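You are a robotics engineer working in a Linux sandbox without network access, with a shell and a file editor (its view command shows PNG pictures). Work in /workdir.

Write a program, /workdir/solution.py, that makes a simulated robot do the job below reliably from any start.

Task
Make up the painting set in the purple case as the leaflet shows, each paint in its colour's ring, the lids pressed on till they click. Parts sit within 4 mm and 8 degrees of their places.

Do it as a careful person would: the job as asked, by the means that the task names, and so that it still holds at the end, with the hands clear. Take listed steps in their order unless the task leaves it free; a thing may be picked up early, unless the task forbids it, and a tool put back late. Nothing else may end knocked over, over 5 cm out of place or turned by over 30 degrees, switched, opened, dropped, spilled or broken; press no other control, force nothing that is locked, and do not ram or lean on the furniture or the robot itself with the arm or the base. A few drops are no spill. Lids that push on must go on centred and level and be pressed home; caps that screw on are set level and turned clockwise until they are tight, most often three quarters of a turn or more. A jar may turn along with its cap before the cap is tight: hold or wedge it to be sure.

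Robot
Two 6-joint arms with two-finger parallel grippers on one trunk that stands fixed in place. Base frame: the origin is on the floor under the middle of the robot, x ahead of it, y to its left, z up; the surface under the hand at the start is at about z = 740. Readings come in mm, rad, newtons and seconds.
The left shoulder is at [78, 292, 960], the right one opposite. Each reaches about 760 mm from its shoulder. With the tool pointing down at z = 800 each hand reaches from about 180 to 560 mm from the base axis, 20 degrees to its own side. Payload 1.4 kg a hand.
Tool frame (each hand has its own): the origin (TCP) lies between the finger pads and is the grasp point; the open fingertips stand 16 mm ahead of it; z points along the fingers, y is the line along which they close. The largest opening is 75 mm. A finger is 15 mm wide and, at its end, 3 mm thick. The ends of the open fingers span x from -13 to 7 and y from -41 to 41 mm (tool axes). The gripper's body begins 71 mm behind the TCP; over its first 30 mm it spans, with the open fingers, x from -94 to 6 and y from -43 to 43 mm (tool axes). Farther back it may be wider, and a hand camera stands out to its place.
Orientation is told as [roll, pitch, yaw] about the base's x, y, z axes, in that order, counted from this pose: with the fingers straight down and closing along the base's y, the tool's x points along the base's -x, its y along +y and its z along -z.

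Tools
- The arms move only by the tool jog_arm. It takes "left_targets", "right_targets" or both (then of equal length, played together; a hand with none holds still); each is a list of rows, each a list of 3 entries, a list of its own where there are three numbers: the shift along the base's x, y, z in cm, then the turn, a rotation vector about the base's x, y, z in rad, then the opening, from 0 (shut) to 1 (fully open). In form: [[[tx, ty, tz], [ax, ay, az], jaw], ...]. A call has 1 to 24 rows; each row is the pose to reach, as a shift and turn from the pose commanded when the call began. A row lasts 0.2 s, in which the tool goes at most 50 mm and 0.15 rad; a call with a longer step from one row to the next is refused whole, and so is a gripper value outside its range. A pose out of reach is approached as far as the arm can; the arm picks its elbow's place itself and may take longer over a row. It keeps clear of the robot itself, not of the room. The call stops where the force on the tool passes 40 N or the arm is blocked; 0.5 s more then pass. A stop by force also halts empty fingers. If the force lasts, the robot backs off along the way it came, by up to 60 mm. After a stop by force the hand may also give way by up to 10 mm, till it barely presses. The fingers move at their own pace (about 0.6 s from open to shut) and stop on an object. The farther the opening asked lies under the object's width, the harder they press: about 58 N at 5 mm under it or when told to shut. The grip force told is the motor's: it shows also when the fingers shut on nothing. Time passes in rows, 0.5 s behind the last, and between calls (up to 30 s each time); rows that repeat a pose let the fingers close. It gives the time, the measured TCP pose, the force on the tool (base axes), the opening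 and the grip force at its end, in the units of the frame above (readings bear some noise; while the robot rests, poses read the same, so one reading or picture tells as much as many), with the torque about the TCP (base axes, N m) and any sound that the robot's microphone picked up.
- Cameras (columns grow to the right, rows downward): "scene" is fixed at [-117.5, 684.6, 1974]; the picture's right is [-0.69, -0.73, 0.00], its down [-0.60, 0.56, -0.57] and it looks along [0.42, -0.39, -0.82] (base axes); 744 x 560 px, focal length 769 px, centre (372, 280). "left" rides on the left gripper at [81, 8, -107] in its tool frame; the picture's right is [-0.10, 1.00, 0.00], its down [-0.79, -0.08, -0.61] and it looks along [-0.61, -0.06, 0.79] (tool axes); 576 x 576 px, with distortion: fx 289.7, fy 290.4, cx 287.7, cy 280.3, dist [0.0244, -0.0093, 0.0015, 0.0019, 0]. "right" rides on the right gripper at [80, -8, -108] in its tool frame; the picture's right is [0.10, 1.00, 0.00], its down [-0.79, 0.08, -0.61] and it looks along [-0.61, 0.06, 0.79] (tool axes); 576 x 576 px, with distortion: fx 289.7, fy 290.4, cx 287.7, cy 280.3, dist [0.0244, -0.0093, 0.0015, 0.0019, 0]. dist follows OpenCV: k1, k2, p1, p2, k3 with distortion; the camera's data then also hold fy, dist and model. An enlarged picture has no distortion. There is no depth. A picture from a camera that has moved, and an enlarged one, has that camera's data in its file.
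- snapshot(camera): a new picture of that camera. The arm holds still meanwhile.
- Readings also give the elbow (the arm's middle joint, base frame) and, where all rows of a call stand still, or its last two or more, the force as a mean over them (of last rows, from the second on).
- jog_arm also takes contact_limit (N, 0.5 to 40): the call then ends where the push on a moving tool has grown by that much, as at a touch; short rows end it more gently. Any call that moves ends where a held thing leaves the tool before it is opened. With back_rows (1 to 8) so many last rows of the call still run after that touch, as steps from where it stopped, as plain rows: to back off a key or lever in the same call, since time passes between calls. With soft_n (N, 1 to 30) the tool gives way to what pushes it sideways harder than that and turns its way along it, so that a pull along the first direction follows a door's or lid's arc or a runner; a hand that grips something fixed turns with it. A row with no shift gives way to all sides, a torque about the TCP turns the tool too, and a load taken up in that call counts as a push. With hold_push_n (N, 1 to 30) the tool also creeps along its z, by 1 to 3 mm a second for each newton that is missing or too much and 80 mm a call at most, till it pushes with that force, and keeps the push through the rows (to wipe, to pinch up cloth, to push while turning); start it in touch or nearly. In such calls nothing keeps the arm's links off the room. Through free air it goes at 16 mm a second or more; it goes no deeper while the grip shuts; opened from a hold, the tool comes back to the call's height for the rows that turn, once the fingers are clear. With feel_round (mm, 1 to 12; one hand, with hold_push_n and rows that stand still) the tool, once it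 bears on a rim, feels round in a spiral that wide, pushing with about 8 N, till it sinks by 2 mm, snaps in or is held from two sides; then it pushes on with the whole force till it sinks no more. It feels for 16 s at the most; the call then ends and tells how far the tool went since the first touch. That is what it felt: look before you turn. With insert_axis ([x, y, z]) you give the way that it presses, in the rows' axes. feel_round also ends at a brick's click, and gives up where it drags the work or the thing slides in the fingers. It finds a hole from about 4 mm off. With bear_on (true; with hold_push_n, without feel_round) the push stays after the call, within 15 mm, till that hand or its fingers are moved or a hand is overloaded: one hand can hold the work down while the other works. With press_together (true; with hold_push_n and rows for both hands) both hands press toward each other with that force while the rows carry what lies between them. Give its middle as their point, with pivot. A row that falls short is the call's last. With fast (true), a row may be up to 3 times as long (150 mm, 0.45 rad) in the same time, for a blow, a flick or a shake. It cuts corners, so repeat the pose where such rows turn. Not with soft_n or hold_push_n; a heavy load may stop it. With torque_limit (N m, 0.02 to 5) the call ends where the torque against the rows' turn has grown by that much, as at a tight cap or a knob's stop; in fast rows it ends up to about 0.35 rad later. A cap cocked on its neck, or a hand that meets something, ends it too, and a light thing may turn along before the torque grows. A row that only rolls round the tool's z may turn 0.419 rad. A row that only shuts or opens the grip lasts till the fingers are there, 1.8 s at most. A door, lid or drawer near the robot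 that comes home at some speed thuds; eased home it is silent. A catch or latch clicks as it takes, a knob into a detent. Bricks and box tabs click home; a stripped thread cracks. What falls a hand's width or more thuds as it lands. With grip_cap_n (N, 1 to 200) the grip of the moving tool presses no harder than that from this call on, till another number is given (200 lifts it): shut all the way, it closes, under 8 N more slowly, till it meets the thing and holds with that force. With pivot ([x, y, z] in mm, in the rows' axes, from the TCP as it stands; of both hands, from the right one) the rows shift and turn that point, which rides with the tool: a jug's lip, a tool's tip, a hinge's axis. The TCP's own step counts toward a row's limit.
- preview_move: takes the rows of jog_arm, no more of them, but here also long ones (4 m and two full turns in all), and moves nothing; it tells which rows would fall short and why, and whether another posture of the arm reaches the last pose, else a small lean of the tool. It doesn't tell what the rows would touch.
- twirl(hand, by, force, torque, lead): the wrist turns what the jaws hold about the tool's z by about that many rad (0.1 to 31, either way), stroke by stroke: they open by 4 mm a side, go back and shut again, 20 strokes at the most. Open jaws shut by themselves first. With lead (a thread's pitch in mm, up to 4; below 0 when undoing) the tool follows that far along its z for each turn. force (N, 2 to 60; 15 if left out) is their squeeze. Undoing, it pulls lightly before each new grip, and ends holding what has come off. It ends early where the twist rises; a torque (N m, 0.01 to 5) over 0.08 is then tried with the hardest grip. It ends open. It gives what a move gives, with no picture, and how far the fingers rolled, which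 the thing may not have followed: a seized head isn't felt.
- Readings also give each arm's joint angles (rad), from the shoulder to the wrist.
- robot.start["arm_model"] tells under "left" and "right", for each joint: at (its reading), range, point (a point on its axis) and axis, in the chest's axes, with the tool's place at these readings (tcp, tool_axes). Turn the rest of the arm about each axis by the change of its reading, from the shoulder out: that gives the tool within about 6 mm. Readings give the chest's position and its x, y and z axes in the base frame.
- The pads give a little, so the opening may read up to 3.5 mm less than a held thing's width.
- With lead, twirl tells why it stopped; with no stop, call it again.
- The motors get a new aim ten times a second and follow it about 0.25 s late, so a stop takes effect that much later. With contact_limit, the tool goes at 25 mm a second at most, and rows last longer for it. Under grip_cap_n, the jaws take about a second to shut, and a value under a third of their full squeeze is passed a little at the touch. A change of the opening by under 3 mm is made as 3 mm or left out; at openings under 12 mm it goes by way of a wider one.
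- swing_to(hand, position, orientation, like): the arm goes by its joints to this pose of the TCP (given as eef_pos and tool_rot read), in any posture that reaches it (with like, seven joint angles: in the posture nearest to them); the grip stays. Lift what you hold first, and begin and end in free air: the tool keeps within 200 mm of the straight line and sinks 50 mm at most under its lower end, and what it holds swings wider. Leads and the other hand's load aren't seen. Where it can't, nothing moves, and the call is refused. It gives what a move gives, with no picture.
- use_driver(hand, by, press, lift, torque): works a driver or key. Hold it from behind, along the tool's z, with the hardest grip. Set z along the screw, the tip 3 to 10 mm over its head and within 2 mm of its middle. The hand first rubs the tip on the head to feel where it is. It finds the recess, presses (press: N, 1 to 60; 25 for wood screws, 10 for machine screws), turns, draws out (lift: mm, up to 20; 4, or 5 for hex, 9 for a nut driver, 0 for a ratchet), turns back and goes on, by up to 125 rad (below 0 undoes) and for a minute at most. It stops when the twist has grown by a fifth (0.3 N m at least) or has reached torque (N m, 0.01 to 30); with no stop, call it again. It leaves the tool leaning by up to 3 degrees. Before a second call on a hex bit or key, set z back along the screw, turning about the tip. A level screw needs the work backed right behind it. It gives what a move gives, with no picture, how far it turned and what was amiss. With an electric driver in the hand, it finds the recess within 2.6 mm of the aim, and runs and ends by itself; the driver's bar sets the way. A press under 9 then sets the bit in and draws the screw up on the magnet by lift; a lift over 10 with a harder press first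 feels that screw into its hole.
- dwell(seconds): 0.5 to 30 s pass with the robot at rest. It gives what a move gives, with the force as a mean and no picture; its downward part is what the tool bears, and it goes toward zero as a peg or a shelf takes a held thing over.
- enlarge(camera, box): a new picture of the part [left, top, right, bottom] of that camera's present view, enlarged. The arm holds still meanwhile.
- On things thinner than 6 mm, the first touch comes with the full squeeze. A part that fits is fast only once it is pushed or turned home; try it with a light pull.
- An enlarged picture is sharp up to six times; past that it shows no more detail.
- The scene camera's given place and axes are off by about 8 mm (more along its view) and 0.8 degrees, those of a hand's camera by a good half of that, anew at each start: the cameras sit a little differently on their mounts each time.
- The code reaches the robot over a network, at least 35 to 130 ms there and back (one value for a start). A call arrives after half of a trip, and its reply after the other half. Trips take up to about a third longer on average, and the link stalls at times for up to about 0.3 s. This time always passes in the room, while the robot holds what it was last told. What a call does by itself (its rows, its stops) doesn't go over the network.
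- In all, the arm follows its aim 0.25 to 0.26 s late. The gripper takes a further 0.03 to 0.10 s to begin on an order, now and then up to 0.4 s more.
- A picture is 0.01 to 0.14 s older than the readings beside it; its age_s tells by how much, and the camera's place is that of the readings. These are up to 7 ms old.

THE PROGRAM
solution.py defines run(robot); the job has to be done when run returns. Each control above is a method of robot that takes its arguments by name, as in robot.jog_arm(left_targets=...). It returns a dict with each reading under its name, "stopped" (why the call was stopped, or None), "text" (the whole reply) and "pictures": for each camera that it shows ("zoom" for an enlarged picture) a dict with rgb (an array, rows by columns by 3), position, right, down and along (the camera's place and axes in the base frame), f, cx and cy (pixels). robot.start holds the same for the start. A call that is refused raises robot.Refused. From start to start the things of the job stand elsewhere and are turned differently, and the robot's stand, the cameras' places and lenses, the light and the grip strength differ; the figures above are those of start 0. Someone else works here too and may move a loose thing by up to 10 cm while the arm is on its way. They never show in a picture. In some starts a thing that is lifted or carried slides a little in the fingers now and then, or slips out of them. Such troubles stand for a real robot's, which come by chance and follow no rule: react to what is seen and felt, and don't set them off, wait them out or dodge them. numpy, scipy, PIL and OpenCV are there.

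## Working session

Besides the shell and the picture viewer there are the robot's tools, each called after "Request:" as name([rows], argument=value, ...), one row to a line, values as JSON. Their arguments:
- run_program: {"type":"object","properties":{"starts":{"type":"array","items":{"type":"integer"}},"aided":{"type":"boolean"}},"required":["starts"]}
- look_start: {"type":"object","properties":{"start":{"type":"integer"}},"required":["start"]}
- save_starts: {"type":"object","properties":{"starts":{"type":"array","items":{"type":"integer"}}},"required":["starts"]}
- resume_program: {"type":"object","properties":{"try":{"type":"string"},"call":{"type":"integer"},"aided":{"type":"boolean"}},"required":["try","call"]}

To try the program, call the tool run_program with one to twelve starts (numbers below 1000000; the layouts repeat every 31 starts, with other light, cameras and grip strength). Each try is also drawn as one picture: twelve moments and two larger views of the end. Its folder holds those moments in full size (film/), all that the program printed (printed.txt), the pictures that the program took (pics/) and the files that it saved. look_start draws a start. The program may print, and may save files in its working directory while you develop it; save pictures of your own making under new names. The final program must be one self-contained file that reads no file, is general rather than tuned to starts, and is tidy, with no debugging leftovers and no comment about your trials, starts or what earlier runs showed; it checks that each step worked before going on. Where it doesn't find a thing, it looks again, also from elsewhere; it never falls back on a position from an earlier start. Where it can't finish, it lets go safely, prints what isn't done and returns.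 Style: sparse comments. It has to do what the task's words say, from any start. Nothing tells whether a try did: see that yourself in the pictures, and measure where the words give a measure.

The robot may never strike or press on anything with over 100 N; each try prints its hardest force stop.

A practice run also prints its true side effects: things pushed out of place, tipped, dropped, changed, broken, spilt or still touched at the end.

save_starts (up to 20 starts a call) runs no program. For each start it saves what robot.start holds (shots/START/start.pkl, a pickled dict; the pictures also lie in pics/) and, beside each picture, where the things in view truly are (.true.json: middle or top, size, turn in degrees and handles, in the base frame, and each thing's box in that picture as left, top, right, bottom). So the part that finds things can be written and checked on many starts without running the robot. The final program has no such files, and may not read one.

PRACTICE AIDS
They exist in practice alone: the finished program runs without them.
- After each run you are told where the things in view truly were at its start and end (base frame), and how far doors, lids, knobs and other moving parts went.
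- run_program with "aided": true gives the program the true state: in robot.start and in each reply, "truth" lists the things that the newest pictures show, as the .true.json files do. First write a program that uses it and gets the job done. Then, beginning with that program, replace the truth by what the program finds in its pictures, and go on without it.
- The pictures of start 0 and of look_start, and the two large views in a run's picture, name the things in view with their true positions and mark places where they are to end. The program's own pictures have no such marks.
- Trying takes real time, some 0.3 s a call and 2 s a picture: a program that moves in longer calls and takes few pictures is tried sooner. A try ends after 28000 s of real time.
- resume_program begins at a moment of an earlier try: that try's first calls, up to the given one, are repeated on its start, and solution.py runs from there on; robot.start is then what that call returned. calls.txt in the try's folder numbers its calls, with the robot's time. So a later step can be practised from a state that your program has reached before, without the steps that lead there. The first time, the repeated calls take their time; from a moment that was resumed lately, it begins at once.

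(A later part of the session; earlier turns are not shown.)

```bash
cd /workdir; cat src/40_arm.py src/50_rig.py src/55_world.py
```

```text
LOW = np.array([-2.58, -1.53, 0.27, -1.53, 0.06, -2.05])
HIGH = np.array([3.0, 2.05, 3.05, 1.53, 3.08, 2.05])
TOOL = np.array([44.0, 0.0, 166.3])
PARKED = np.array([-1.75, -0.5, 2.0, 1.5, np.pi / 2, 0.0])
STRAIGHT, FOLD = np.arctan2(60, 245), np.array([0, -0.489, 1, -0.511, 0, 0])
FLEX = np.array([0.0, 0.036, 0.023, 0.64, 1.25, 0.0]) * DEG
# The box that carries the arms, and balls (x, y, z, radius) that cover the open left hand; the first two are its fingers.
PLATFORM = np.array([[-76.0, -440, 795], [162, 440, 860]])
BALLS = np.array([(-3, 32, 1, 20), (-3, -32, 1, 20), (0, 47, -47, 19), (0, -47, -47, 19), (-79, 47, -66, 22),
                  (-79, -47, -66, 22), (-38, 23, -57, 39), (-38, -23, -57, 39), (89, 10, -123, 16), (-30, 9, -172, 46)])


def root(hand):
    return np.array([60.0, 300.0 * SIDE[hand], 960.0])


def links(hand, q):
    s = SIDE[hand]
    steps = [pose(root(hand), rz(-s * q[..., 0])), pose((20, 0, 0), ry(q[..., 1])), pose((0, 0, 264), ry(q[..., 2])),
             pose((-60, 0, 245), ry(q[..., 3])), pose((0, 0, 74), rx(-s * (q[..., 4] - np.pi / 2))),
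             pose(R=rz(-s * q[..., 5])) @ pose(TOOL)]
    for i in range(1, 6):
        steps[i] = steps[i - 1] @ steps[i]
    return steps


def forward(hand, q):
    return links(hand, q)[-1]


def inverse(hand, T):
    """Joint angles for tool poses, and by how many mm the stretched arm would overreach them."""
    s, R = SIDE[hand], T[..., :3, :3]
    w = T[..., :3, 3] - R @ TOOL - root(hand)
    azimuth = np.arctan2(w[..., 1], w[..., 0])
    M = rz(-azimuth) @ R
    pitch, side = np.arctan2(M[..., 0, 2], M[..., 2, 2]) % (2 * np.pi), -np.arcsin(M[..., 1, 2].clip(-1, 1))
    N = rx(-side) @ ry(-pitch) @ M
    u, v = norm(w[..., :2]) - 20 - 74 * np.sin(pitch), w[..., 2] - 74 * np.cos(pitch)
    upper, fore = 264.0, np.hypot(60, 245)
    bend = np.arccos(((u * u + v * v - upper ** 2 - fore ** 2) / (2 * upper * fore)).clip(-1, 1))
    q2 = np.arctan2(u, v) - np.arctan2(fore * np.sin(bend), upper + fore * np.cos(bend))
    q3 = bend + STRAIGHT
    q = vec(-s * azimuth, q2, q3, pitch - q2 - q3, np.pi / 2 - s * side, -s * np.arctan2(N[..., 1, 0], N[..., 0, 0]))
    return q, upper + fore - np.hypot(u, v)


def flex(hand, q):
    """How far the links' weight bends each joint beyond its reading."""
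    L = links(hand, q)
    joints = [T[..., :3, 3] for T in L]
    middles = [(A + B) / 2 for A, B in zip(joints[1:4], joints[2:5])]
    middles += [(L[4] @ [0, 0, 20, 1])[..., :3], (L[5] @ [-39, 0, -96, 1])[..., :3]]
    bent = np.zeros(q.shape)
    for j in range(1, 5):
        lever = sum(w * (p - joints[j]) for p, w in zip(middles[j - 1:], (11.8, 9.8, 4.4, 3.9, 5.9)[j - 1:]))
        axis = -SIDE[hand] * L[j][..., :3, 0] if j == 4 else L[j][..., :3, 1]
        bent[..., j] = (np.cross(lever, -UP) * axis).sum(-1) / 1000 * FLEX[j]
    return bent


def crowding(hand, T, opening):
    """By how many mm a read tool pose must go forward for the hand to clear the platform and the arm's column."""
    P = apply(T, BALLS[:, :3] * [1, SIDE[hand], 1])
    shut = SIDE[hand] * (37.5 - np.maximum(opening, 50) / 2)[..., None] * T[..., :3, 1]
    P[..., :2, :] -= np.stack([shut, -shut], -2)
    x, y, z = np.moveaxis(P, -1, 0)
    r, (_, _, low), (front, half, top) = BALLS[:, 3], *PLATFORM

    def ahead(radius, aside):
        return np.sqrt((radius ** 2 - aside ** 2).clip(0)) - 5 * (aside - radius).clip(0)

    platform = front + ahead(r, np.hypot((abs(y) - half).clip(0), np.maximum(z - top, low - z).clip(0)))
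    column = root(hand)[0] + ahead(r + 64, np.hypot(abs(y) - 300, (z - root(hand)[2]).clip(0)))
    return (np.maximum(platform, column) - x).max(-1)


def behind_platform(eye, rays):
    t = [(corner + way * 6 - eye) / rays for corner, way in zip(PLATFORM, (-1, 1))]
    return np.minimum(*t).max(-1).clip(0) < np.maximum(*t).min(-1)


def attitude(heading, tilt=0.0, lean=0.0):
    """The tool's axes: facing `heading`, the closing line leaning, the fingers tilted forward about it."""
    return rz(heading) @ rx(lean) @ ry(-tilt) @ DOWN


def polar(hand, T):
    """A tool pose as radius, azimuth, height, heading off the azimuth, tilt and lean of the closing line."""
    d, R = T[:3, 3] - root(hand), T[:3, :3] @ DOWN
    azimuth, heading = np.arctan2(d[1], d[0]), np.arctan2(-R[0, 1], R[1, 1])
    return np.array([norm(d[:2]), azimuth, T[2, 3], wrap(heading - azimuth), np.arctan2(R[2, 0], R[2, 2]),
                     np.arcsin(R[2, 1])])


def from_polar(hand, c):
    r, azimuth, z, heading, tilt, lean = np.moveaxis(c, -1, 0)
    p = vec(r * np.cos(azimuth) + root(hand)[0], r * np.sin(azimuth) + root(hand)[1], z)
    return pose(p, attitude(azimuth + heading, tilt, lean))


def sweep(hand, A, B, n):
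    """Poses from A to B, straight but for keeping off the arm's base; what is level at both ends stays level."""
    c = np.linspace(polar(hand, A), polar(hand, B), n)
    d = np.linspace(A[:2, 3], B[:2, 3], n) - root(hand)[:2]
    c[:, 0], c[:, 1] = np.maximum(norm(d), min(c[0, 0], c[-1, 0], 400)), np.arctan2(d[:, 1], d[:, 0])
    return from_polar(hand, c)


class Calibration:
    """A Kalman filter for the arms' true joint zeros, bases and camera mounts, the scene camera and the case."""
    PART = {"left": slice(0, 17), "right": slice(17, 34), "scene": slice(34, 40), "case": slice(40, 43)}

    def __init__(self, mounts):
        self.mounts = mounts
        arm = np.r_[np.array([1.8, 0.6, 0.8, 3, 2.5, 2.5]) * DEG, 24, 22, 3, 0.25 * DEG, 0.35 * DEG,
                    [4.5] * 3, [0.4 * DEG] * 3]
        self.cov = np.diag(np.r_[arm, arm, [12.0] * 3, [1.0 * DEG] * 3, 0, 0, 0] ** 2)
        self.x = np.zeros(43)
        self.x[[1, 18]], self.x[[10, 27]] = 0.65 * DEG, -1.0 * DEG
        # The errors are large, but together they leave the tool's place within a few mm of its reading.
        for hand in SIDE:
            q = inverse(hand, pose((300, 280 * SIDE[hand], 950), DOWN))[0]
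            self.learn(hand, lambda x: self.tool(hand, q, x), forward(hand, q), stiffness([2.5, 2.5, 100], 90),
                       stiffness(0.1, 1))

    def of(self, name, x=None):
        return (self.x if x is None else x)[self.PART[name]]

    def base(self, hand, x=None):
        return nudged(pose(root(hand)), np.r_[self.of(hand, x)[6:11], 0]) @ pose(-root(hand))

    def offsets(self, hand, q, x=None):
        return self.of(hand, x)[:6] + flex(hand, q)

    def shortfall(self, hand, q, x=None):
        """The reach, in mm, that the nearly straight arm lacks; it goes with the wrist's offset."""
        return abs(209 * self.of(hand, x)[3] * np.cos(q[..., 0]) + 2.5)

    def tool(self, hand, q, x=None):
        q = q + self.offsets(hand, q, x)
        bend = q[..., 2] - STRAIGHT
        truly = np.sqrt(bend ** 2 + (self.shortfall(hand, q, x) / 129) ** 2 / (bend ** 2 + 0.0155))
        return self.base(hand, x) @ forward(hand, q + (truly - bend)[..., None] * FOLD)

    def joints(self, hand, T):
        """Joint readings for true tool poses, and how many mm of reach are left there."""
        q, spare = inverse(hand, inv(self.base(hand)) @ T)
        short, truly = self.shortfall(hand, q), q[..., 2] - STRAIGHT
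        u = np.maximum(truly ** 2 + 0.0155, short / 64.5)
        bend = np.sqrt(np.maximum((u + np.sqrt((u ** 2 - (short / 64.5) ** 2).clip(0))) / 2 - 0.0155, 0.0144))
        q = q + (bend - truly)[..., None] * FOLD
        return q - self.offsets(hand, q), spare - np.maximum(short - 1, 1)

    def mount(self, hand, x=None):
        return nudged(self.mounts[hand], self.of(hand, x)[11:])

    def camera(self, view, x=None):
        if view.name == "scene":
            return nudged(view.given, self.of("scene", x))
        read = view.given @ inv(self.mounts[view.name])
        return self.tool(view.name, view.q, x) @ inv(forward(view.name, view.q)) @ read @ self.mount(view.name, x)

    def case(self, x=None):
        return flat(*self.of("case", x))

    def loosen_case(self, mm):
        self.cov[40:, 40:] += np.diag([mm, mm, mm / 120]) ** 2

    def learn(self, name, predict, seen, information, noise):
        """Takes in a seen pose; gives how many spreads it lay off the prediction."""
        cov = np.linalg.inv(information + stiffness(100, 30)) + np.linalg.inv(noise)
        x = self.x
        for _ in range(3):
            T = predict(x)
            J = np.zeros((6, len(x)))
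            for i in np.r_[self.PART[name], self.PART["case"]]:
                J[:, i] = between(T, predict(x + 1e-5 * (np.arange(len(x)) == i))) / 1e-5
            off = between(T, seen) + J @ (x - self.x)
            S = J @ self.cov @ J.T + cov
            surprise = np.sqrt(off @ np.linalg.solve(S, off) / 6)
            gain = self.cov @ J.T @ np.linalg.inv(S + cov * max(surprise ** 2 / 4 - 1, 0))
            x = self.x + gain @ off
        self.x, self.cov = x, self.cov - gain @ J @ self.cov
        self.cov = (self.cov + self.cov.T) / 2
        return surprise


class Setback(Exception):
    """A step did not turn out as planned."""


class Refusal(Setback):
    pass


class Rig:
    """Moves the arms and takes pictures in true, calibrated coordinates.

    The joints are soft: they stop short of their aim by LAG, and a force is made by aiming past the pose.
    Each joint is brought to a fine pose from one known side, from SLACK away."""
    LAG = np.array([2.8, 8.0, 3.0, 2.0, 3.5, 3.0]) / 1000
    SLACK = np.array([14.0, 26.0, 18.0, 18.0, 14.0, 14.0]) / 1000
    CREEP = np.array([1, 0.6, 0.35, 0.17, 0.05, 0])
    GIVE = 1 / np.array([80.0, 75.0, 80.0, 10.0, 10.0, 10.0]) + FLEX

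    def __init__(self, robot):
        self.robot, self.pictures, self.clicks = robot, robot.start["pictures"], 0
        self.take(robot.start)
        self.aim, self.jaw = dict(self.read), dict.fromkeys(SIDE, 75.0)
        self.white = {name: View(picture).white for name, picture in self.pictures.items()}
        self.cal = Calibration({hand: inv(self.read[hand]) @ given_pose(self.pictures[hand]) for hand in SIDE})
        self.way, self.miss = np.ones(6), np.zeros(6)

    def take(self, state):
        self.state = state
        turns = {hand: Rotation.from_euler("xyz", state[hand + "_tool_rot"]).as_matrix() for hand in SIDE}
        self.read = {hand: pose(state[hand + "_eef_pos"], turns[hand] @ DOWN) for hand in SIDE}

    def order(self, control, arguments):
        try:
            self.take(control(**arguments))
        except self.robot.Refused as refusal:
            raise Refusal(f"a move was refused: {refusal}")
        self.clicks += "snap" in self.state["text"]
        return self.state["stopped"]

    def settle(self, hand, stop=None):
        """Takes the aim back to where the arm stands, as a move that was cut short leaves it unknown."""
        self.aim[hand] = self.read[hand]
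        with contextlib.suppress(Refusal):
            self.order(self.robot.swing_to, self.posture(hand, inverse(hand, self.aim[hand])[0]))
        if stop:
            raise Setback(stop)

    def q(self, hand):
        return np.delete(self.state[hand + "_joint angles"], 2)

    def opening(self, hand):
        return self.state[hand + "_opening"]

    def tool(self, hand):
        q = self.q(hand)
        return self.cal.tool(hand, q) @ inv(forward(hand, q)) @ self.read[hand]

    def sent(self, hand):
        return inverse(hand, self.aim[hand])[0]

    def joints(self, hand, T, least=0.3):
        """Joint angles for tool poses, drawn in to keep `least` mm of reach and the wrist's range, and off the trunk."""
        q, spare = self.cal.joints(hand, T)
        inward = unit((root(hand) - T[..., :3, 3]) * [1, 1, 0])
        ahead = crowding(hand, forward(hand, q), self.opening(hand)).clip(0)
        shift = inward * (least - spare).clip(0)[..., None] + vec(ahead, 0, 0)
        for _ in range(8):
            q = self.cal.joints(hand, pose(shift) @ T)[0]
            shift = shift + inward * 130 * (q[..., 3:4] - HIGH[3]).clip(0)
        return q.clip(LOW, HIGH)

    @staticmethod
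    def posture(hand, q):
        T = forward(hand, q)
        return dict(hand=hand, position=T[:3, 3].tolist(), like=np.insert(q, 2, 0).tolist(),
                    orientation=Rotation.from_matrix(T[:3, :3] @ DOWN).as_euler("xyz").tolist())

    def go(self, hand, q):
        """Goes to a posture through free air, row by row where a swing is refused."""
        try:
            stop = self.order(self.robot.swing_to, self.posture(hand, q))
        except Refusal:
            note("SWING REFUSED")  # dev
            return self.play(hand, np.linspace(self.sent(hand), q, 16))
        self.aim[hand] = forward(hand, q)
        if stop:
            self.settle(hand, stop)

    def play(self, hand, rows, jaws=None, **options):
        """Goes through rows of joint angles."""
        jaws = np.broadcast_to(self.jaw[hand] if jaws is None else jaws, len(rows)).clip(0, 75)
        todo = list(zip(forward(hand, np.clip(rows, LOW, HIGH)), jaws))
        while todo:
            first, aim, targets = self.aim[hand], self.aim[hand], []
            while todo and len(targets) < 24 and norm(between(first, aim)[3:]) < 2.3:
                x, self.jaw[hand] = between(aim, todo[0][0]), todo[0][1]
                steps = int(max(norm(x[:3]) / 49.5, norm(x[3:]) / 0.145)) + 1
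                aim, todo = nudged(aim, x / steps), todo[steps == 1:]
                x = between(first, aim)
                targets.append([(x[:3] / 10).tolist(), x[3:].tolist(), float(self.jaw[hand] / 75)])
            stop = self.order(self.robot.jog_arm, {hand + "_targets": targets, **options})
            self.aim[hand] = aim
            if stop or "out of reach" in self.state["text"]:
                note("STOP" if stop else "OUT OF REACH", self.state["text"][-200:])  # dev
                self.settle(hand, stop)

    def route(self, hand, stations, step):
        """Rows from the present command through true tool poses, eased in and out at each."""
        rows, share = [self.sent(hand)], np.linspace(0, 1, 41)
        stations = [self.tool(hand)] + list(stations)
        room = [np.clip(self.cal.joints(hand, T)[1], 0.3, 12) for T in stations]
        room[1:-1] = np.maximum(room[1:-1], min(room[0], room[-1]) + 2)
        for A, B, ends in zip(stations, stations[1:], zip(room, room[1:])):
            q = self.joints(hand, sweep(hand, A, B, len(share)), np.interp(share, (0, 1), ends))
            lead = np.where((len(rows) == 1) & (abs(q[20] - q[0]) > 0.005), np.sign(q[20] - q[0]) * self.LAG, rows[-1] - q[0])
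            q = (q + (1 - share[:, None]) ** 2 * lead).clip(LOW, HIGH)
            dense = forward(hand, q)
            moves = np.array([between(S, T) for S, T in zip(dense, dense[1:])])
            cost = np.max([norm(moves[:, :3]) / step, norm(moves[:, 3:]) / 0.14, abs(np.diff(q, axis=0)).max(1) / 0.18], 0)
            cost = np.r_[0, np.cumsum(cost + 1e-6)]
            k = np.arange(int(cost[-1] + 2.2)) + 0.5
            marks = np.cumsum(np.minimum(np.minimum(k, k[::-1]) / 2.2, 1))
            rows += list(vec(*[np.interp(marks / marks[-1] * cost[-1], cost, c) for c in q.T]))
        return np.array(rows[1:])

    def move(self, hand, *stations, jaw=None, step=45.0, rest=0):
        rows = self.route(hand, stations, step)
        self.play(hand, np.r_[rows, np.tile(rows[-1], (rest, 1))], jaw)

    def arrive(self, hand, *stations, jaw=None, step=45.0):
        """Creeps onto the last pose from the sides that a descent from there keeps; gives whether it got there."""
        q = self.joints(hand, raised(stations[-1], np.array([0, -10])))
        self.way = np.where(q[1] - q[0] < -0.002, -1, 1)
        rows = self.route(hand, stations, step)
        blend = np.linspace(0, 1, min(len(rows), 4) + 1)[1:, None]
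        rows[-len(blend):] += blend * self.way * (self.LAG - self.SLACK)
        self.play(hand, np.r_[rows, q[0] + self.way * (self.LAG - self.SLACK * self.CREEP[:, None])], jaw)
        off = between(self.tool(hand), self.cal.tool(hand, q[0]))
        self.miss = off.clip(-8, 8) * [0.7, 0.7, 0.7, 0, 0, 0]
        return norm(off[:3]) < 15

    def descent(self, hand, T, top):
        """Rows that come straight down onto T from `top` mm above it, after `arrive`."""
        heights = np.r_[top + np.array([0, 0, -0.5, -1.5, -3]), np.linspace(top - 5, 2, max(int(top / 9), 1) + 1), 0.5, 0]
        fade = np.r_[1, self.CREEP, np.zeros(len(heights))][:len(heights), None]
        return self.joints(hand, raised(nudged(T, self.miss), heights)) + self.way * (self.LAG - self.SLACK * fade)

    def led(self, rows):
        """Rows that go on from a descent, each joint led by its lag in the way that it turns."""
        way, out = self.way, []
        for before, q in zip(rows, rows[1:]):
            way = np.where(abs(q - before) > 0.002, np.sign(q - before), way)
            out.append(q + way * self.LAG)
        return np.array(out)

    def push(self, hand, q, point, force):
        """The change of aim that makes a point of the tool bear on things with this force, in N."""
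        q = q[..., None, :]
        lever = (forward(hand, q + 1e-4 * np.eye(6)) - forward(hand, q)) @ np.r_[point, 1] / 0.1
        return self.GIVE * (lever[..., :3] @ force[..., None])[..., 0]

    def grip(self, hand, force):
        """Shuts the fingers with the aim taken back to where the arm stands, as their motion frees its joints."""
        self.play(hand, [inverse(hand, self.read[hand])[0]] * 2, [self.jaw[hand], 0], grip_cap_n=force)

    def look(self, name, box=None):
        height, width = self.pictures[name]["rgb"].shape[:2]
        reply = self.robot.enlarge(camera=name, box=[float(b) for b in (box or (0, 0, width, height))])
        view = View(reply["pictures"]["zoom"], name, self.white[name])
        self.white[name] = view.white
        if name == "scene":
            for hand in SIDE:
                hide_arm(view, self.cal.camera(view), self.cal.base(hand) @ np.array(links(hand, self.q(hand))))
        else:
            view.q, view.opening = self.q(name), self.opening(name)
            self.read[name] = view.given @ inv(self.cal.mounts[name])
            hide_gripper(view, self.cal.mount(name), 1.5)
        cam = self.cal.camera(view)
        view.hidden |= behind_platform(cam[:3, 3], view.rays(cam, vec(*np.meshgrid(*map(np.arange, view.size)))))
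        return view

    def look_at(self, name, points):
        """An enlarged picture that takes in these points."""
        p = self.pictures[name]
        cam = nudged(given_pose(p), self.cal.of("scene")) if name == "scene" else \
            self.tool(name) @ self.cal.mount(name)
        v = apply(inv(cam), points)
        size = np.array(p["rgb"].shape[1::-1])
        u = (p["f"] * v[:, :2] / np.maximum(v[:, 2:], 1) + [p["cx"], p["cy"]]).clip(0, size)
        half = size / 2 * max((np.ptp(u, axis=0) / size).max(), 1 / 6)
        middle = ((u.max(0) + u.min(0)) / 2).clip(half, size - half)
        return self.look(name, [*(middle - half), *(middle + half)])


COUNTS = {"lid": len(PAINTS), "brush": len(SLOTS)}
LID_ON, BRUSH_REST = FLOOR + 20.5, 12.0


def home(model, place):
    """Where a part ends, in the case's frame."""
    return flat(*{**FIGURES, **PAINTS, **SLOTS}[place], 0, LID_ON if model.name == "lid" else FLOOR)


class Part:
    """`pose` is None while it is not known where the part lies; `near` is where it was last."""

    def __init__(self, model):
        self.model, self.pose, self.place, self.near = model, None, None, None
        self.setbacks, self.tried = 0, []

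    def lose(self):
        if self.pose is not None:
            self.near, self.pose, self.place = self.xy, None, None

    @property
    def xy(self):
        return self.pose[:2, 3]

    @property
    def range(self):
        return min(norm(self.xy - root(hand)[:2]) for hand in SIDE)

    def wariness(self, T):
        """A cost for tool poses that are turned like those which have failed on this part."""
        return sum(3 * np.exp(10 * ((T[:, :3, :3] * R).sum((1, 2)) - 3)) for R in self.tried)


def level(T, z=None):
    return flat(*T[:2, 3], yaw_of(T), T[2, 3] if z is None else z)


def rectangle(x0, x1, y0, y1):
    return np.array([[x0, y0, 0], [x1, y0, 0], [x1, y1, 0], [x0, y1, 0]], float)


def disc(radius):
    n = int(radius)
    return (norm(vec(*np.mgrid[-n:n + 1, -n:n + 1])) <= radius).astype(np.uint8)


class World:
    """The table as seen so far: its bare places, the leaflet, the brushes' rest and the parts."""
    LOW, HIGH, CELL = np.array([0.0, -800.0]), np.array([1100.0, 900.0]), 2.0

    def __init__(self, cal):
        self.cal, self.rests, self.leaflet = cal, {}, None
        self.kit = [Part(model) for name, model in MODELS.items() for _ in range(COUNTS.get(name, 1))]
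        self.grid = vec(*np.meshgrid(*[np.arange(a, b, self.CELL) for a, b in zip(self.LOW, self.HIGH)]))
        self.seen, self.green, self.pale, self.dark = np.zeros((4,) + self.grid.shape[:2], bool)
        self.mat = np.zeros(self.grid.shape[:2], np.float32)

    @property
    def parts(self):
        return [p for p in self.kit if p.pose is not None]

    def cell(self, P):
        return (P[..., :2] - self.LOW) / self.CELL

    def on_case(self, P, margin=0.0):
        case = self.cal.case()
        return (abs((P[..., :2] - case[:2, 3]) @ case[:2, :2]) < [160 + margin, 104 + margin]).all(-1)

    def behind_leaflet(self, P):
        if self.leaflet is None:
            return np.full(P.shape[:-1], -1.0)
        Q = (P[..., :2] - self.leaflet[:2, 3]) @ self.leaflet[:2, :2]
        return np.where(abs(Q[..., 1]) < 225, Q[..., 0], -1.0)

    def chart(self, view, cam):
        logs, shown, P = view.plan_view(cam, TABLE, self.LOW, self.HIGH, self.CELL)
        shown &= norm(P[..., :2] - cam[:2, 3]) < 2.2 * (cam[2, 3] - TABLE)
        light, plain = logs.mean(-1) - view.light, abs(greenness(logs) - 0.02) < 0.065
        self.seen |= shown
        self.green |= shown & table_green(logs)
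        self.pale |= shown & plain & (light > -0.7)
        self.dark |= shown & plain & (light < -0.8)
        dark = cv2.morphologyEx((self.dark & ~self.green).astype(np.float32), cv2.MORPH_OPEN, disc(5))
        self.mat = 3 * cv2.morphologyEx(dark, cv2.MORPH_CLOSE, disc(20))

    def unseen(self, xy):
        """How many cells round a spot have not shown in any picture."""
        return (~self.seen & (norm(self.grid - xy) < 150)).sum()

    def find_leaflet(self):
        """Its foot is the long border between the table and paper behind the case."""
        side = (self.pale & ~self.green).astype(np.float32)[::2, ::2] - self.green[::2, ::2]
        P = self.grid[::2, ::2]
        d = P - self.cal.case()[:2, 3]
        allowed = (d[..., 0] > 120) & (d[..., 0] < 420) & (abs(d[..., 1]) < 160)
        best = 0.45
        for yaw in np.arange(-14, 15, 2) * DEG:
            Q = vec(*np.meshgrid(np.arange(-80, 81, 4), np.arange(-216, 217, 4))) @ rz(yaw)[:2, :2]
            template = (np.sign(Q[..., 0]) * (abs(Q) < [18, 205]).all(-1)).astype(np.float32)
            score = cv2.filter2D(side, -1, template / abs(template).sum()) * allowed
            if score.max() > best:
                best, self.leaflet = score.max(), flat(*P.reshape(-1, 2)[score.argmax()], yaw)

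    def grounds(self, model, xy):
        """The heights at which the foot of a part may lie here, the likeliest first."""
        if self.on_case(xy):
            under = [(p.model, self.pose_of(p)) for p in self.parts if p.place]
            return [TABLE + FOAM] + [T[2, 3] + m.height for m, T in under if norm(T[:2, 3] - xy) < 22]
        z = TABLE + float(sample(self.mat, self.cell(xy)[None, None])[0, 0])
        return [TABLE + BRUSH_REST, z] if model.name == "brush" else [z]

    def ground(self, model, T):
        return min(self.grounds(model, T[:2, 3]), key=lambda z: abs(z - T[2, 3]))

    def heights(self, without=None):
        """How high things stand over the table, cell by cell."""
        H = np.maximum(self.mat, (1.8 * self.behind_leaflet(self.grid)).clip(0, 320).astype(np.float32))

        def draw(T, P, height):
            cv2.fillPoly(H, [np.round(self.cell(apply(T, P)) * 8).astype(np.int32)], float(height), shift=3)

        for T in self.rests.values():
            draw(T, rectangle(-22, 22, -45, 51), 5)
            draw(T, rectangle(-22, 22, -40, -26), 14)
            draw(T, rectangle(-22, 22, 28, 42), 14)
        case = self.cal.case()
        draw(case, rectangle(-160, 160, -104, 104), RIM)
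        draw(case, rectangle(-153, 153, -97, 97), FOAM)
        for slot in SLOTS:
            draw(case, lifted(CASE.holes[slot], 0), FLOOR)
        for part in sorted(self.parts, key=lambda p: self.pose_of(p)[2, 3] + p.model.height):
            if part is not without:
                T = self.pose_of(part)
                draw(T, lifted(part.model.rim, 0), T[2, 3] - TABLE + part.model.height + 1)
        return H

    def pose_of(self, part):
        return self.cal.case() @ home(part.model, part.place) if part.place else part.pose

    def clearance(self, H, P):
        """The least height of each set of points over the map H."""
        i = self.cell(P).round().astype(int)
        under = H[i[..., 1].clip(0, H.shape[0] - 1), i[..., 0].clip(0, H.shape[1] - 1)]
        return (P[..., 2] - TABLE - under).min(-1)

    def bare_spots(self, H, radius):
        bare = cv2.morphologyEx(self.green.astype(np.uint8), cv2.MORPH_CLOSE, disc(16)) & (H == 0)
        room = cv2.distanceTransform(bare.astype(np.uint8), cv2.DIST_L2, 5)[::5, ::5] * self.CELL
        P = self.grid[::5, ::5]
        room[(P[..., 0] > 660) | (abs(P[..., 1]) > 600)] = 0
        spots = []
        while room.max() > radius:
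            spots.append(P.reshape(-1, 2)[np.minimum(room, radius + 35).argmax()])
            room[norm(P - spots[-1]) < 45] = 0
        return np.reshape(spots, (-1, 2))

    def loose(self, name=None):
        return [p for p in self.parts if not p.place and name in (None, p.model.name)]

    def lost(self, name=None):
        return [p for p in self.kit if p.pose is None and name in (None, p.model.name)]

    def places(self, name):
        """The places that are ready for such a part."""
        taken = [p.place for p in self.kit if p.model.name == name]
        pots = [p.place for p in self.kit if p.place and p.model.name in PAINTS]
        return [p for p in {"brush": SLOTS, "lid": pots}.get(name, [name]) if p not in taken]

    def put(self, part, T):
        """Takes note of where a part lies, and of the rest under a brush."""
        part.pose = level(T)
        if part.model.name == "brush" and not self.on_case(part.xy, 20) and T[2, 3] > TABLE + BRUSH_REST - 4:
            self.rests[part] = part.pose

    def absorb(self, fit):
        """Takes a sighting as the known part nearest to it, or as one that was missing."""
        T, name = fit.pose, fit.model.name
        here = [p for p in self.loose() if norm(p.xy - T[:2, 3]) < (30 if p.model is fit.model else 20)]
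        same = [p for p in here if p.model is fit.model] + self.lost(name)
        if name not in COUNTS and fit.share > 0.7:
            same += self.loose(name)
        if same:
            for part in here:
                part.lose()
            self.put(same[0], T)
```

```bash
cd /workdir; cat dev/q1.py dev/nf.py dev/lo.py dev/gp.py dev/ed_.py dev/build.py dev/tr.py
```

```text
import sys,time; sys.path.insert(0,'dev')
from p1 import *; from common import *
def mk(s):
    st=start(s); rd=lambda h:pose(st[h+'_eef_pos'],Rotation.from_euler('xyz',st[h+'_tool_rot']).as_matrix()@DOWN)
    cal=Calibration({h:inv(rd(h))@given_pose(st['pictures'][h]) for h in SIDE}); TR=truth(s); t=TR[0]; cal.x[40:]=*t['centre'][:2],t['yaw']*DEG
    W=World(cal); v=View(st['pictures']['scene'],'scene'); case=cal.case()
    eye=align_case_roughly(v,inv(case)@v.given,stiffness(15,1.5)); eye=align_case(v,eye,stiffness(10,1),reaches=(4,3,2))[0]
    W.chart(v,case@eye); W.find_leaflet()
    x0=min(t['centre'][0] for t in TR)-45; W.green[:]=(W.grid[...,0]>x0)&(abs(W.grid[...,1]-60)<640); W.dark[:]=0; W.mat[:]=0; cal.x[[6,23]]=float(__import__('os').environ.get('BX',0)); cal.x[[3,20]]=cal.x[6]/240
    for t in TR[1:]:
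        m=MODELS[kind(t['name'])]; yaw=t['yaw']*DEG
        if m.name=='brush': yaw=np.pi+wrap(yaw-np.pi,np.pi)
        p=W.lost(m.name)[0]; p.pose=flat(*t['centre'][:2],yaw,t['foot_top_z'][0])
        W.put(p,p.pose)
    return W
if __name__=='__main__':
  G={}
  for s in map(int,sys.argv[1:]):
    W=mk(s); P=Planner(W); P.grasps=G; t0=time.time(); out=[]; hand=None
    far=lambda p:-min(norm(p.xy-root(h)[:2]) for h in SIDE)
    for names in (list(FIGURES),['brush'],list(PAINTS),['lid']):
        for p in sorted([p for n in names for p in W.loose(n)],key=far):
            name=p.model.name; txt=name[:4]+':'
            for k in range(5):
                places=[q for q in (SLOTS if name=='brush' else PAINTS if name=='lid' else [name]) if not any(o.place==q and o.model is p.model for o in W.parts)]
                m=P.plan(p,places,hand)
                if m is None: txt+='FAIL'; break
                hand=m.hand; txt+=f"{hand[0]}{np.arccos(-m.grasp[2,2])/DEG:.0f}"+(f"({m.cost:.0f})" if k==0 else '')
                if getattr(m,"place",0): p.place=m.place; break
                D=isinstance(m,Drag); p.pose=pose(39*m.pull)@p.pose if D else m.goal; txt+='D' if D else 't'
            if len(txt)>13 or 'FAIL' in txt: out.append(txt)
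    print(s,'L' if W.leaflet is not None else '-',round(time.time()-t0),' '.join(out),flush=True)
"""feasibility of taking near parts"""
import sys; sys.path.insert(0,'dev')
from q1 import *
W=mk(0); P=Planner(W); print(W.cal.x[:17].round(3))
Z=np.zeros_like(W.heights()); maps=(Z,Z,Z)
for name in sys.argv[1:]:
    m=MODELS[name]; g=Grasps(m); print(name)
    for y in (0,48,90,135,200,250,300,350,394,450):
        row=[]
        for x in (165,175,180,185,190,195,200,210,230):
            cs=[]
            for yaw in ((0,) if not m.symmetry else np.arange(0,360/m.symmetry,15)):
                T=flat(x,y,yaw*DEG)@g.pose
                c=np.array([P.strain(h,T,g.opening,maps)+g.cost for h in SIDE]); i=np.unravel_index(c.argmin(),c.shape)
                cs.append((c.min(),TILTS[g.tilt[i[1]]]/DEG,'lr'[i[0]],(g.heading[i[1]]*10+yaw+180)%360-180))
            c=max(cs); row.append(f"{c[0]:4.1f}/{c[1]:3.0f}{c[2]}{c[3]:4.0f}" if np.isfinite(c[0]) else f"   inf {sum(np.isinf(k[0]) for k in cs):2d}/{len(cs):2d} "[:13])
        print(f'{y:4d}',' | '.join(row))
"""lo.py PREFIX..: grips and whether the part was lost afterwards"""
import sys,glob,re,collections
T=collections.defaultdict(list)
for p in sys.argv[1:]:
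  for d in sorted(glob.glob('/workdir/runs/'+p+'*')):
    try: L=open(d+'/notes.txt').read().split('\n')
    except: continue
    plan=None; g=None
    for l in L:
        w=l.split()
        if ' PLAN ' in l: plan=l; name=w[2]; tilt=w[-3] if w[-3][0].isdigit() and '.' in w[-3] else w[-4]
        if ' gripped ' in l: g=[d[-12:],w[0],name,tilt,float(w[2]),float(w[3]),plan.split()[-1],'']; T[name].append(g)
        if 'SETBACK' in l and g and ('stopped' in l and 'lid' not in l or 'missed' in l or 'show in the' in l or 'left' in l): g[-1]=l; print(*g); g=None
for k,v in T.items():
    if k in('frog','butterfly','heart','paw','star','daisy'):
        c=collections.Counter(round(g[5]) for g in v); b=collections.Counter(round(g[5]) for g in v if g[-1])
        print(k,len(v),{w:(c[w],b[w]) for w in sorted(c)})
import sys; sys.path.insert(0,'/workdir/dev')
from rp import *
ims=[]
def draw(m,g,i):
    im=np.full((300,300,3),255,np.uint8); H=HEADINGS[g.heading[i]]; t=TILTS[g.tilt[i]]; G=pose(R=rz(-H))@g.pose[i]
    px=lambda P:np.round((P[:,:2]*[4,-4]+150)*8).astype(np.int32)
    cv2.polylines(im,[px(m.rim@rz(H)[:2,:2])],True,(0,0,0),1,cv2.LINE_AA,3)
    low,b,a=pad_span(t,min(m.height-1.5-7,9)); y=G[1,3]
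    for s in(1,-1): cv2.polylines(im,[px(np.array([[G[0,3]+b,y+s*g.width[i]/2],[G[0,3]+a,y+s*g.width[i]/2]]))],False,(255,0,0),2,cv2.LINE_AA,3)
    cv2.putText(im,f'{m.name} h{H/DEG:.0f} t{t/DEG:.0f} w{g.width[i]:.2f} c{g.cost[i]:.1f}',(3,14),0,.5,(0,0,255)); ims.append(im)
for a in sys.argv[1:]:
    n,w,t=a.split(':'); m=MODELS[n]; g=Grasps(m)
    k=np.flatnonzero((abs(g.width-float(w))<.02)&(abs(TILTS[g.tilt]/DEG-float(t))<1))
    for i in k[:2]: draw(m,g,i)
mont(ims,cols=6)
def sub(f,a,b,n=1):
    s=open('/workdir/src/'+f).read()
    assert s.count(a)>=1,(f,a)
    assert n==0 or s.count(a)==n,(f,a,s.count(a))
    open('/workdir/src/'+f,'w').write(s.replace(a,b))
def cut(f,a,b,new):
    """replace from the start of a up to the start of b"""
    s=open('/workdir/src/'+f).read()
    assert s.count(a)==1,(f,a,s.count(a))
    i=s.index(a); j=s.index(b,i+1) if b else len(s)
    open('/workdir/src/'+f,'w').write(s[:i]+new+s[j:])
"""core.py: for offline use; solution.py: the dev build, or the final one with `final`."""
import glob,sys,re
text=''.join(open(f).read() for f in sorted(glob.glob('/workdir/src/*.py')))
head,tail=[open(f'/workdir/dev/{n}.py').read() for n in ('head','tail')]
open('/workdir/dev/core.py','w').write(head+text)
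if 'final' in sys.argv:
    open('/workdir/solution.py','w').write(''.join(l for l in text.splitlines(True) if not l.rstrip().endswith('# dev')))
else:
    extra=open(sys.argv[1]).read() if len(sys.argv)>1 else ''
    open('/workdir/solution.py','w').write(head+text+'\n'+extra+'\n'+tail)
"""tr.py RUN: changes in the true state along an aided run"""
import sys; sys.path.insert(0,'/workdir/dev')
from rec import *; import glob
d=glob.glob('/workdir/runs/'+sys.argv[1]+'*')[0]; seen={}
for l in load(d):
    for t in l.get('r',{}).get('truth') or []:
        k=t['name']; v=tuple(t['centre'])+(t['yaw'],)
        if len(sys.argv)>2 and not any(a in k for a in sys.argv[2:]): continue
        if v not in seen.setdefault(k,[]):
            if seen[k]: print(l['n'],k,v,{a:b for a,b in t.items() if a not in('name','centre','yaw','box','size')})
            seen[k].append(v)
```

```bash
cd /workdir; cp -r src dev/src_039; ls runs | tail -14; ls shots/24 shots/24/pics; cat runs/039*24*/printed.txt | tail -20; grep -n "lid" runs/039*24*/notes.txt | tail -30
```

```text
037_start78
038_start57
039_start100
039_start103
039_start24
039_start57
039_start59
039_start60
039_start74
039_start83
039_start86
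039_start88
039_start90
039_start98
shots/24:
pics
start.pkl

shots/24/pics:
000_left.json
000_left.png
000_left.true.json
000_right.json
000_right.png
000_right.true.json
000_scene.json
000_scene.png
000_scene.true.json
lid: it does not show between the fingers
[292] SETBACK lid it does not show between the f
lid: there is no way to take it
[340] SETBACK lid there is no way to take it
lid: there is no way to take it
[346] SETBACK lid there is no way to take it
lid: there is no way to take it
[354] SETBACK lid there is no way to take it
lid: there is no way to take it
[362] SETBACK lid there is no way to take it
Not done: lid
[369] clock 764.80
338:[346] closer lid [185.1  45.5 738.1] 0.98 ('lid', np.float64(0.9897583020815562))
340:[346] SETBACK lid there is no way to take it
349:[349] seated lid [ 0.4 -0.8  0.6] [-0.6  0.5 -0. ] 0.98 0.62 1.00
350:[349] seated lid [-0.3 -0.   0.9] [ 0.6 -0.1  0. ] 0.99 1.00 1.00
351:[349] seated lid [0.  0.1 0.7] [ 0.2 -1.5  0. ] 0.98 1.00 1.00
352:[349] seated lid [-0.  -0.9  0.9] [-0.  -0.7 -0. ] 0.98 1.00 1.00
363:[351] seated lid [ 0.4 -0.8  0.6] [-0.3  0.5 -0. ] 0.98 0.62 1.00
364:[351] seated lid [-0.2  0.   0.8] [ 0.3 -0.5  0. ] 0.99 1.00 1.00
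365:[351] seated lid [-0.   0.2  0.8] [ 0.4 -1.4  0. ] 0.98 1.00 1.00
366:[351] seated lid [-0.  -0.8  0.8] [ 0.1 -0.7 -0. ] 0.98 1.00 1.00
369:[354] closer lid [185.4  45.5 737.9] 0.94 ('lid', np.float64(0.9891080044111608))
371:[354] SETBACK lid there is no way to take it
380:[357] seated lid [ 0.4 -0.8  0.3] [-0.7  0.2  0. ] 0.97 0.61 1.00
381:[357] seated lid [-0.2 -0.1  0.8] [ 0.6 -0.3 -0. ] 0.98 1.00 1.00
382:[357] seated lid [0.  0.1 0.7] [ 0.3 -1.4  0. ] 0.98 1.00 1.00
383:[357] seated lid [ 0.  -1.   0.8] [ 0.1 -1.  -0. ] 0.98 1.00 1.00
394:[359] seated lid [ 0.6 -0.9  0.2] [-0.6 -0.   0. ] 0.97 0.62 1.00
395:[359] seated lid [-0.1 -0.3  0.8] [ 0.9 -0.3  0. ] 0.98 1.00 1.00
396:[359] seated lid [ 0.3 -0.   0.5] [ 0.2 -1.5 -0. ] 0.97 1.00 1.00
397:[359] seated lid [ 0.1 -1.1  0.9] [-0.2 -0.9 -0. ] 0.98 1.00 1.00
400:[362] closer lid [184.9  46.  737.9] 0.95 ('lid', np.float64(0.9888617328725033))
402:[362] SETBACK lid there is no way to take it
411:[365] seated lid [-0.  -0.3  0.3] [ 0.2  0.4 -0. ] 0.97 0.61 1.00
412:[365] seated lid [-0.7  0.4  0.8] [ 0.5 -0.6  0. ] 0.99 1.00 1.00
413:[365] seated lid [-0.6  0.6  0.9] [-0.2 -1.3  0. ] 0.98 1.00 1.00
414:[365] seated lid [-0.5 -0.4  0.8] [ 0.4 -0.5 -0. ] 0.98 1.00 1.00
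425:[367] seated lid [ 0.1 -0.4  0.3] [-0.   0.4  0. ] 0.97 0.61 1.00
426:[367] seated lid [-0.6  0.3  0.8] [ 0.6 -0.3 -0. ] 0.99 1.00 1.00
427:[367] seated lid [-0.6  0.5  0.9] [ 0.1 -1.2 -0. ] 0.98 1.00 1.00
428:[367] seated lid [-0.4 -0.4  0.8] [ 0.3 -0.6 -0. ] 0.98 1.00 1.00
```

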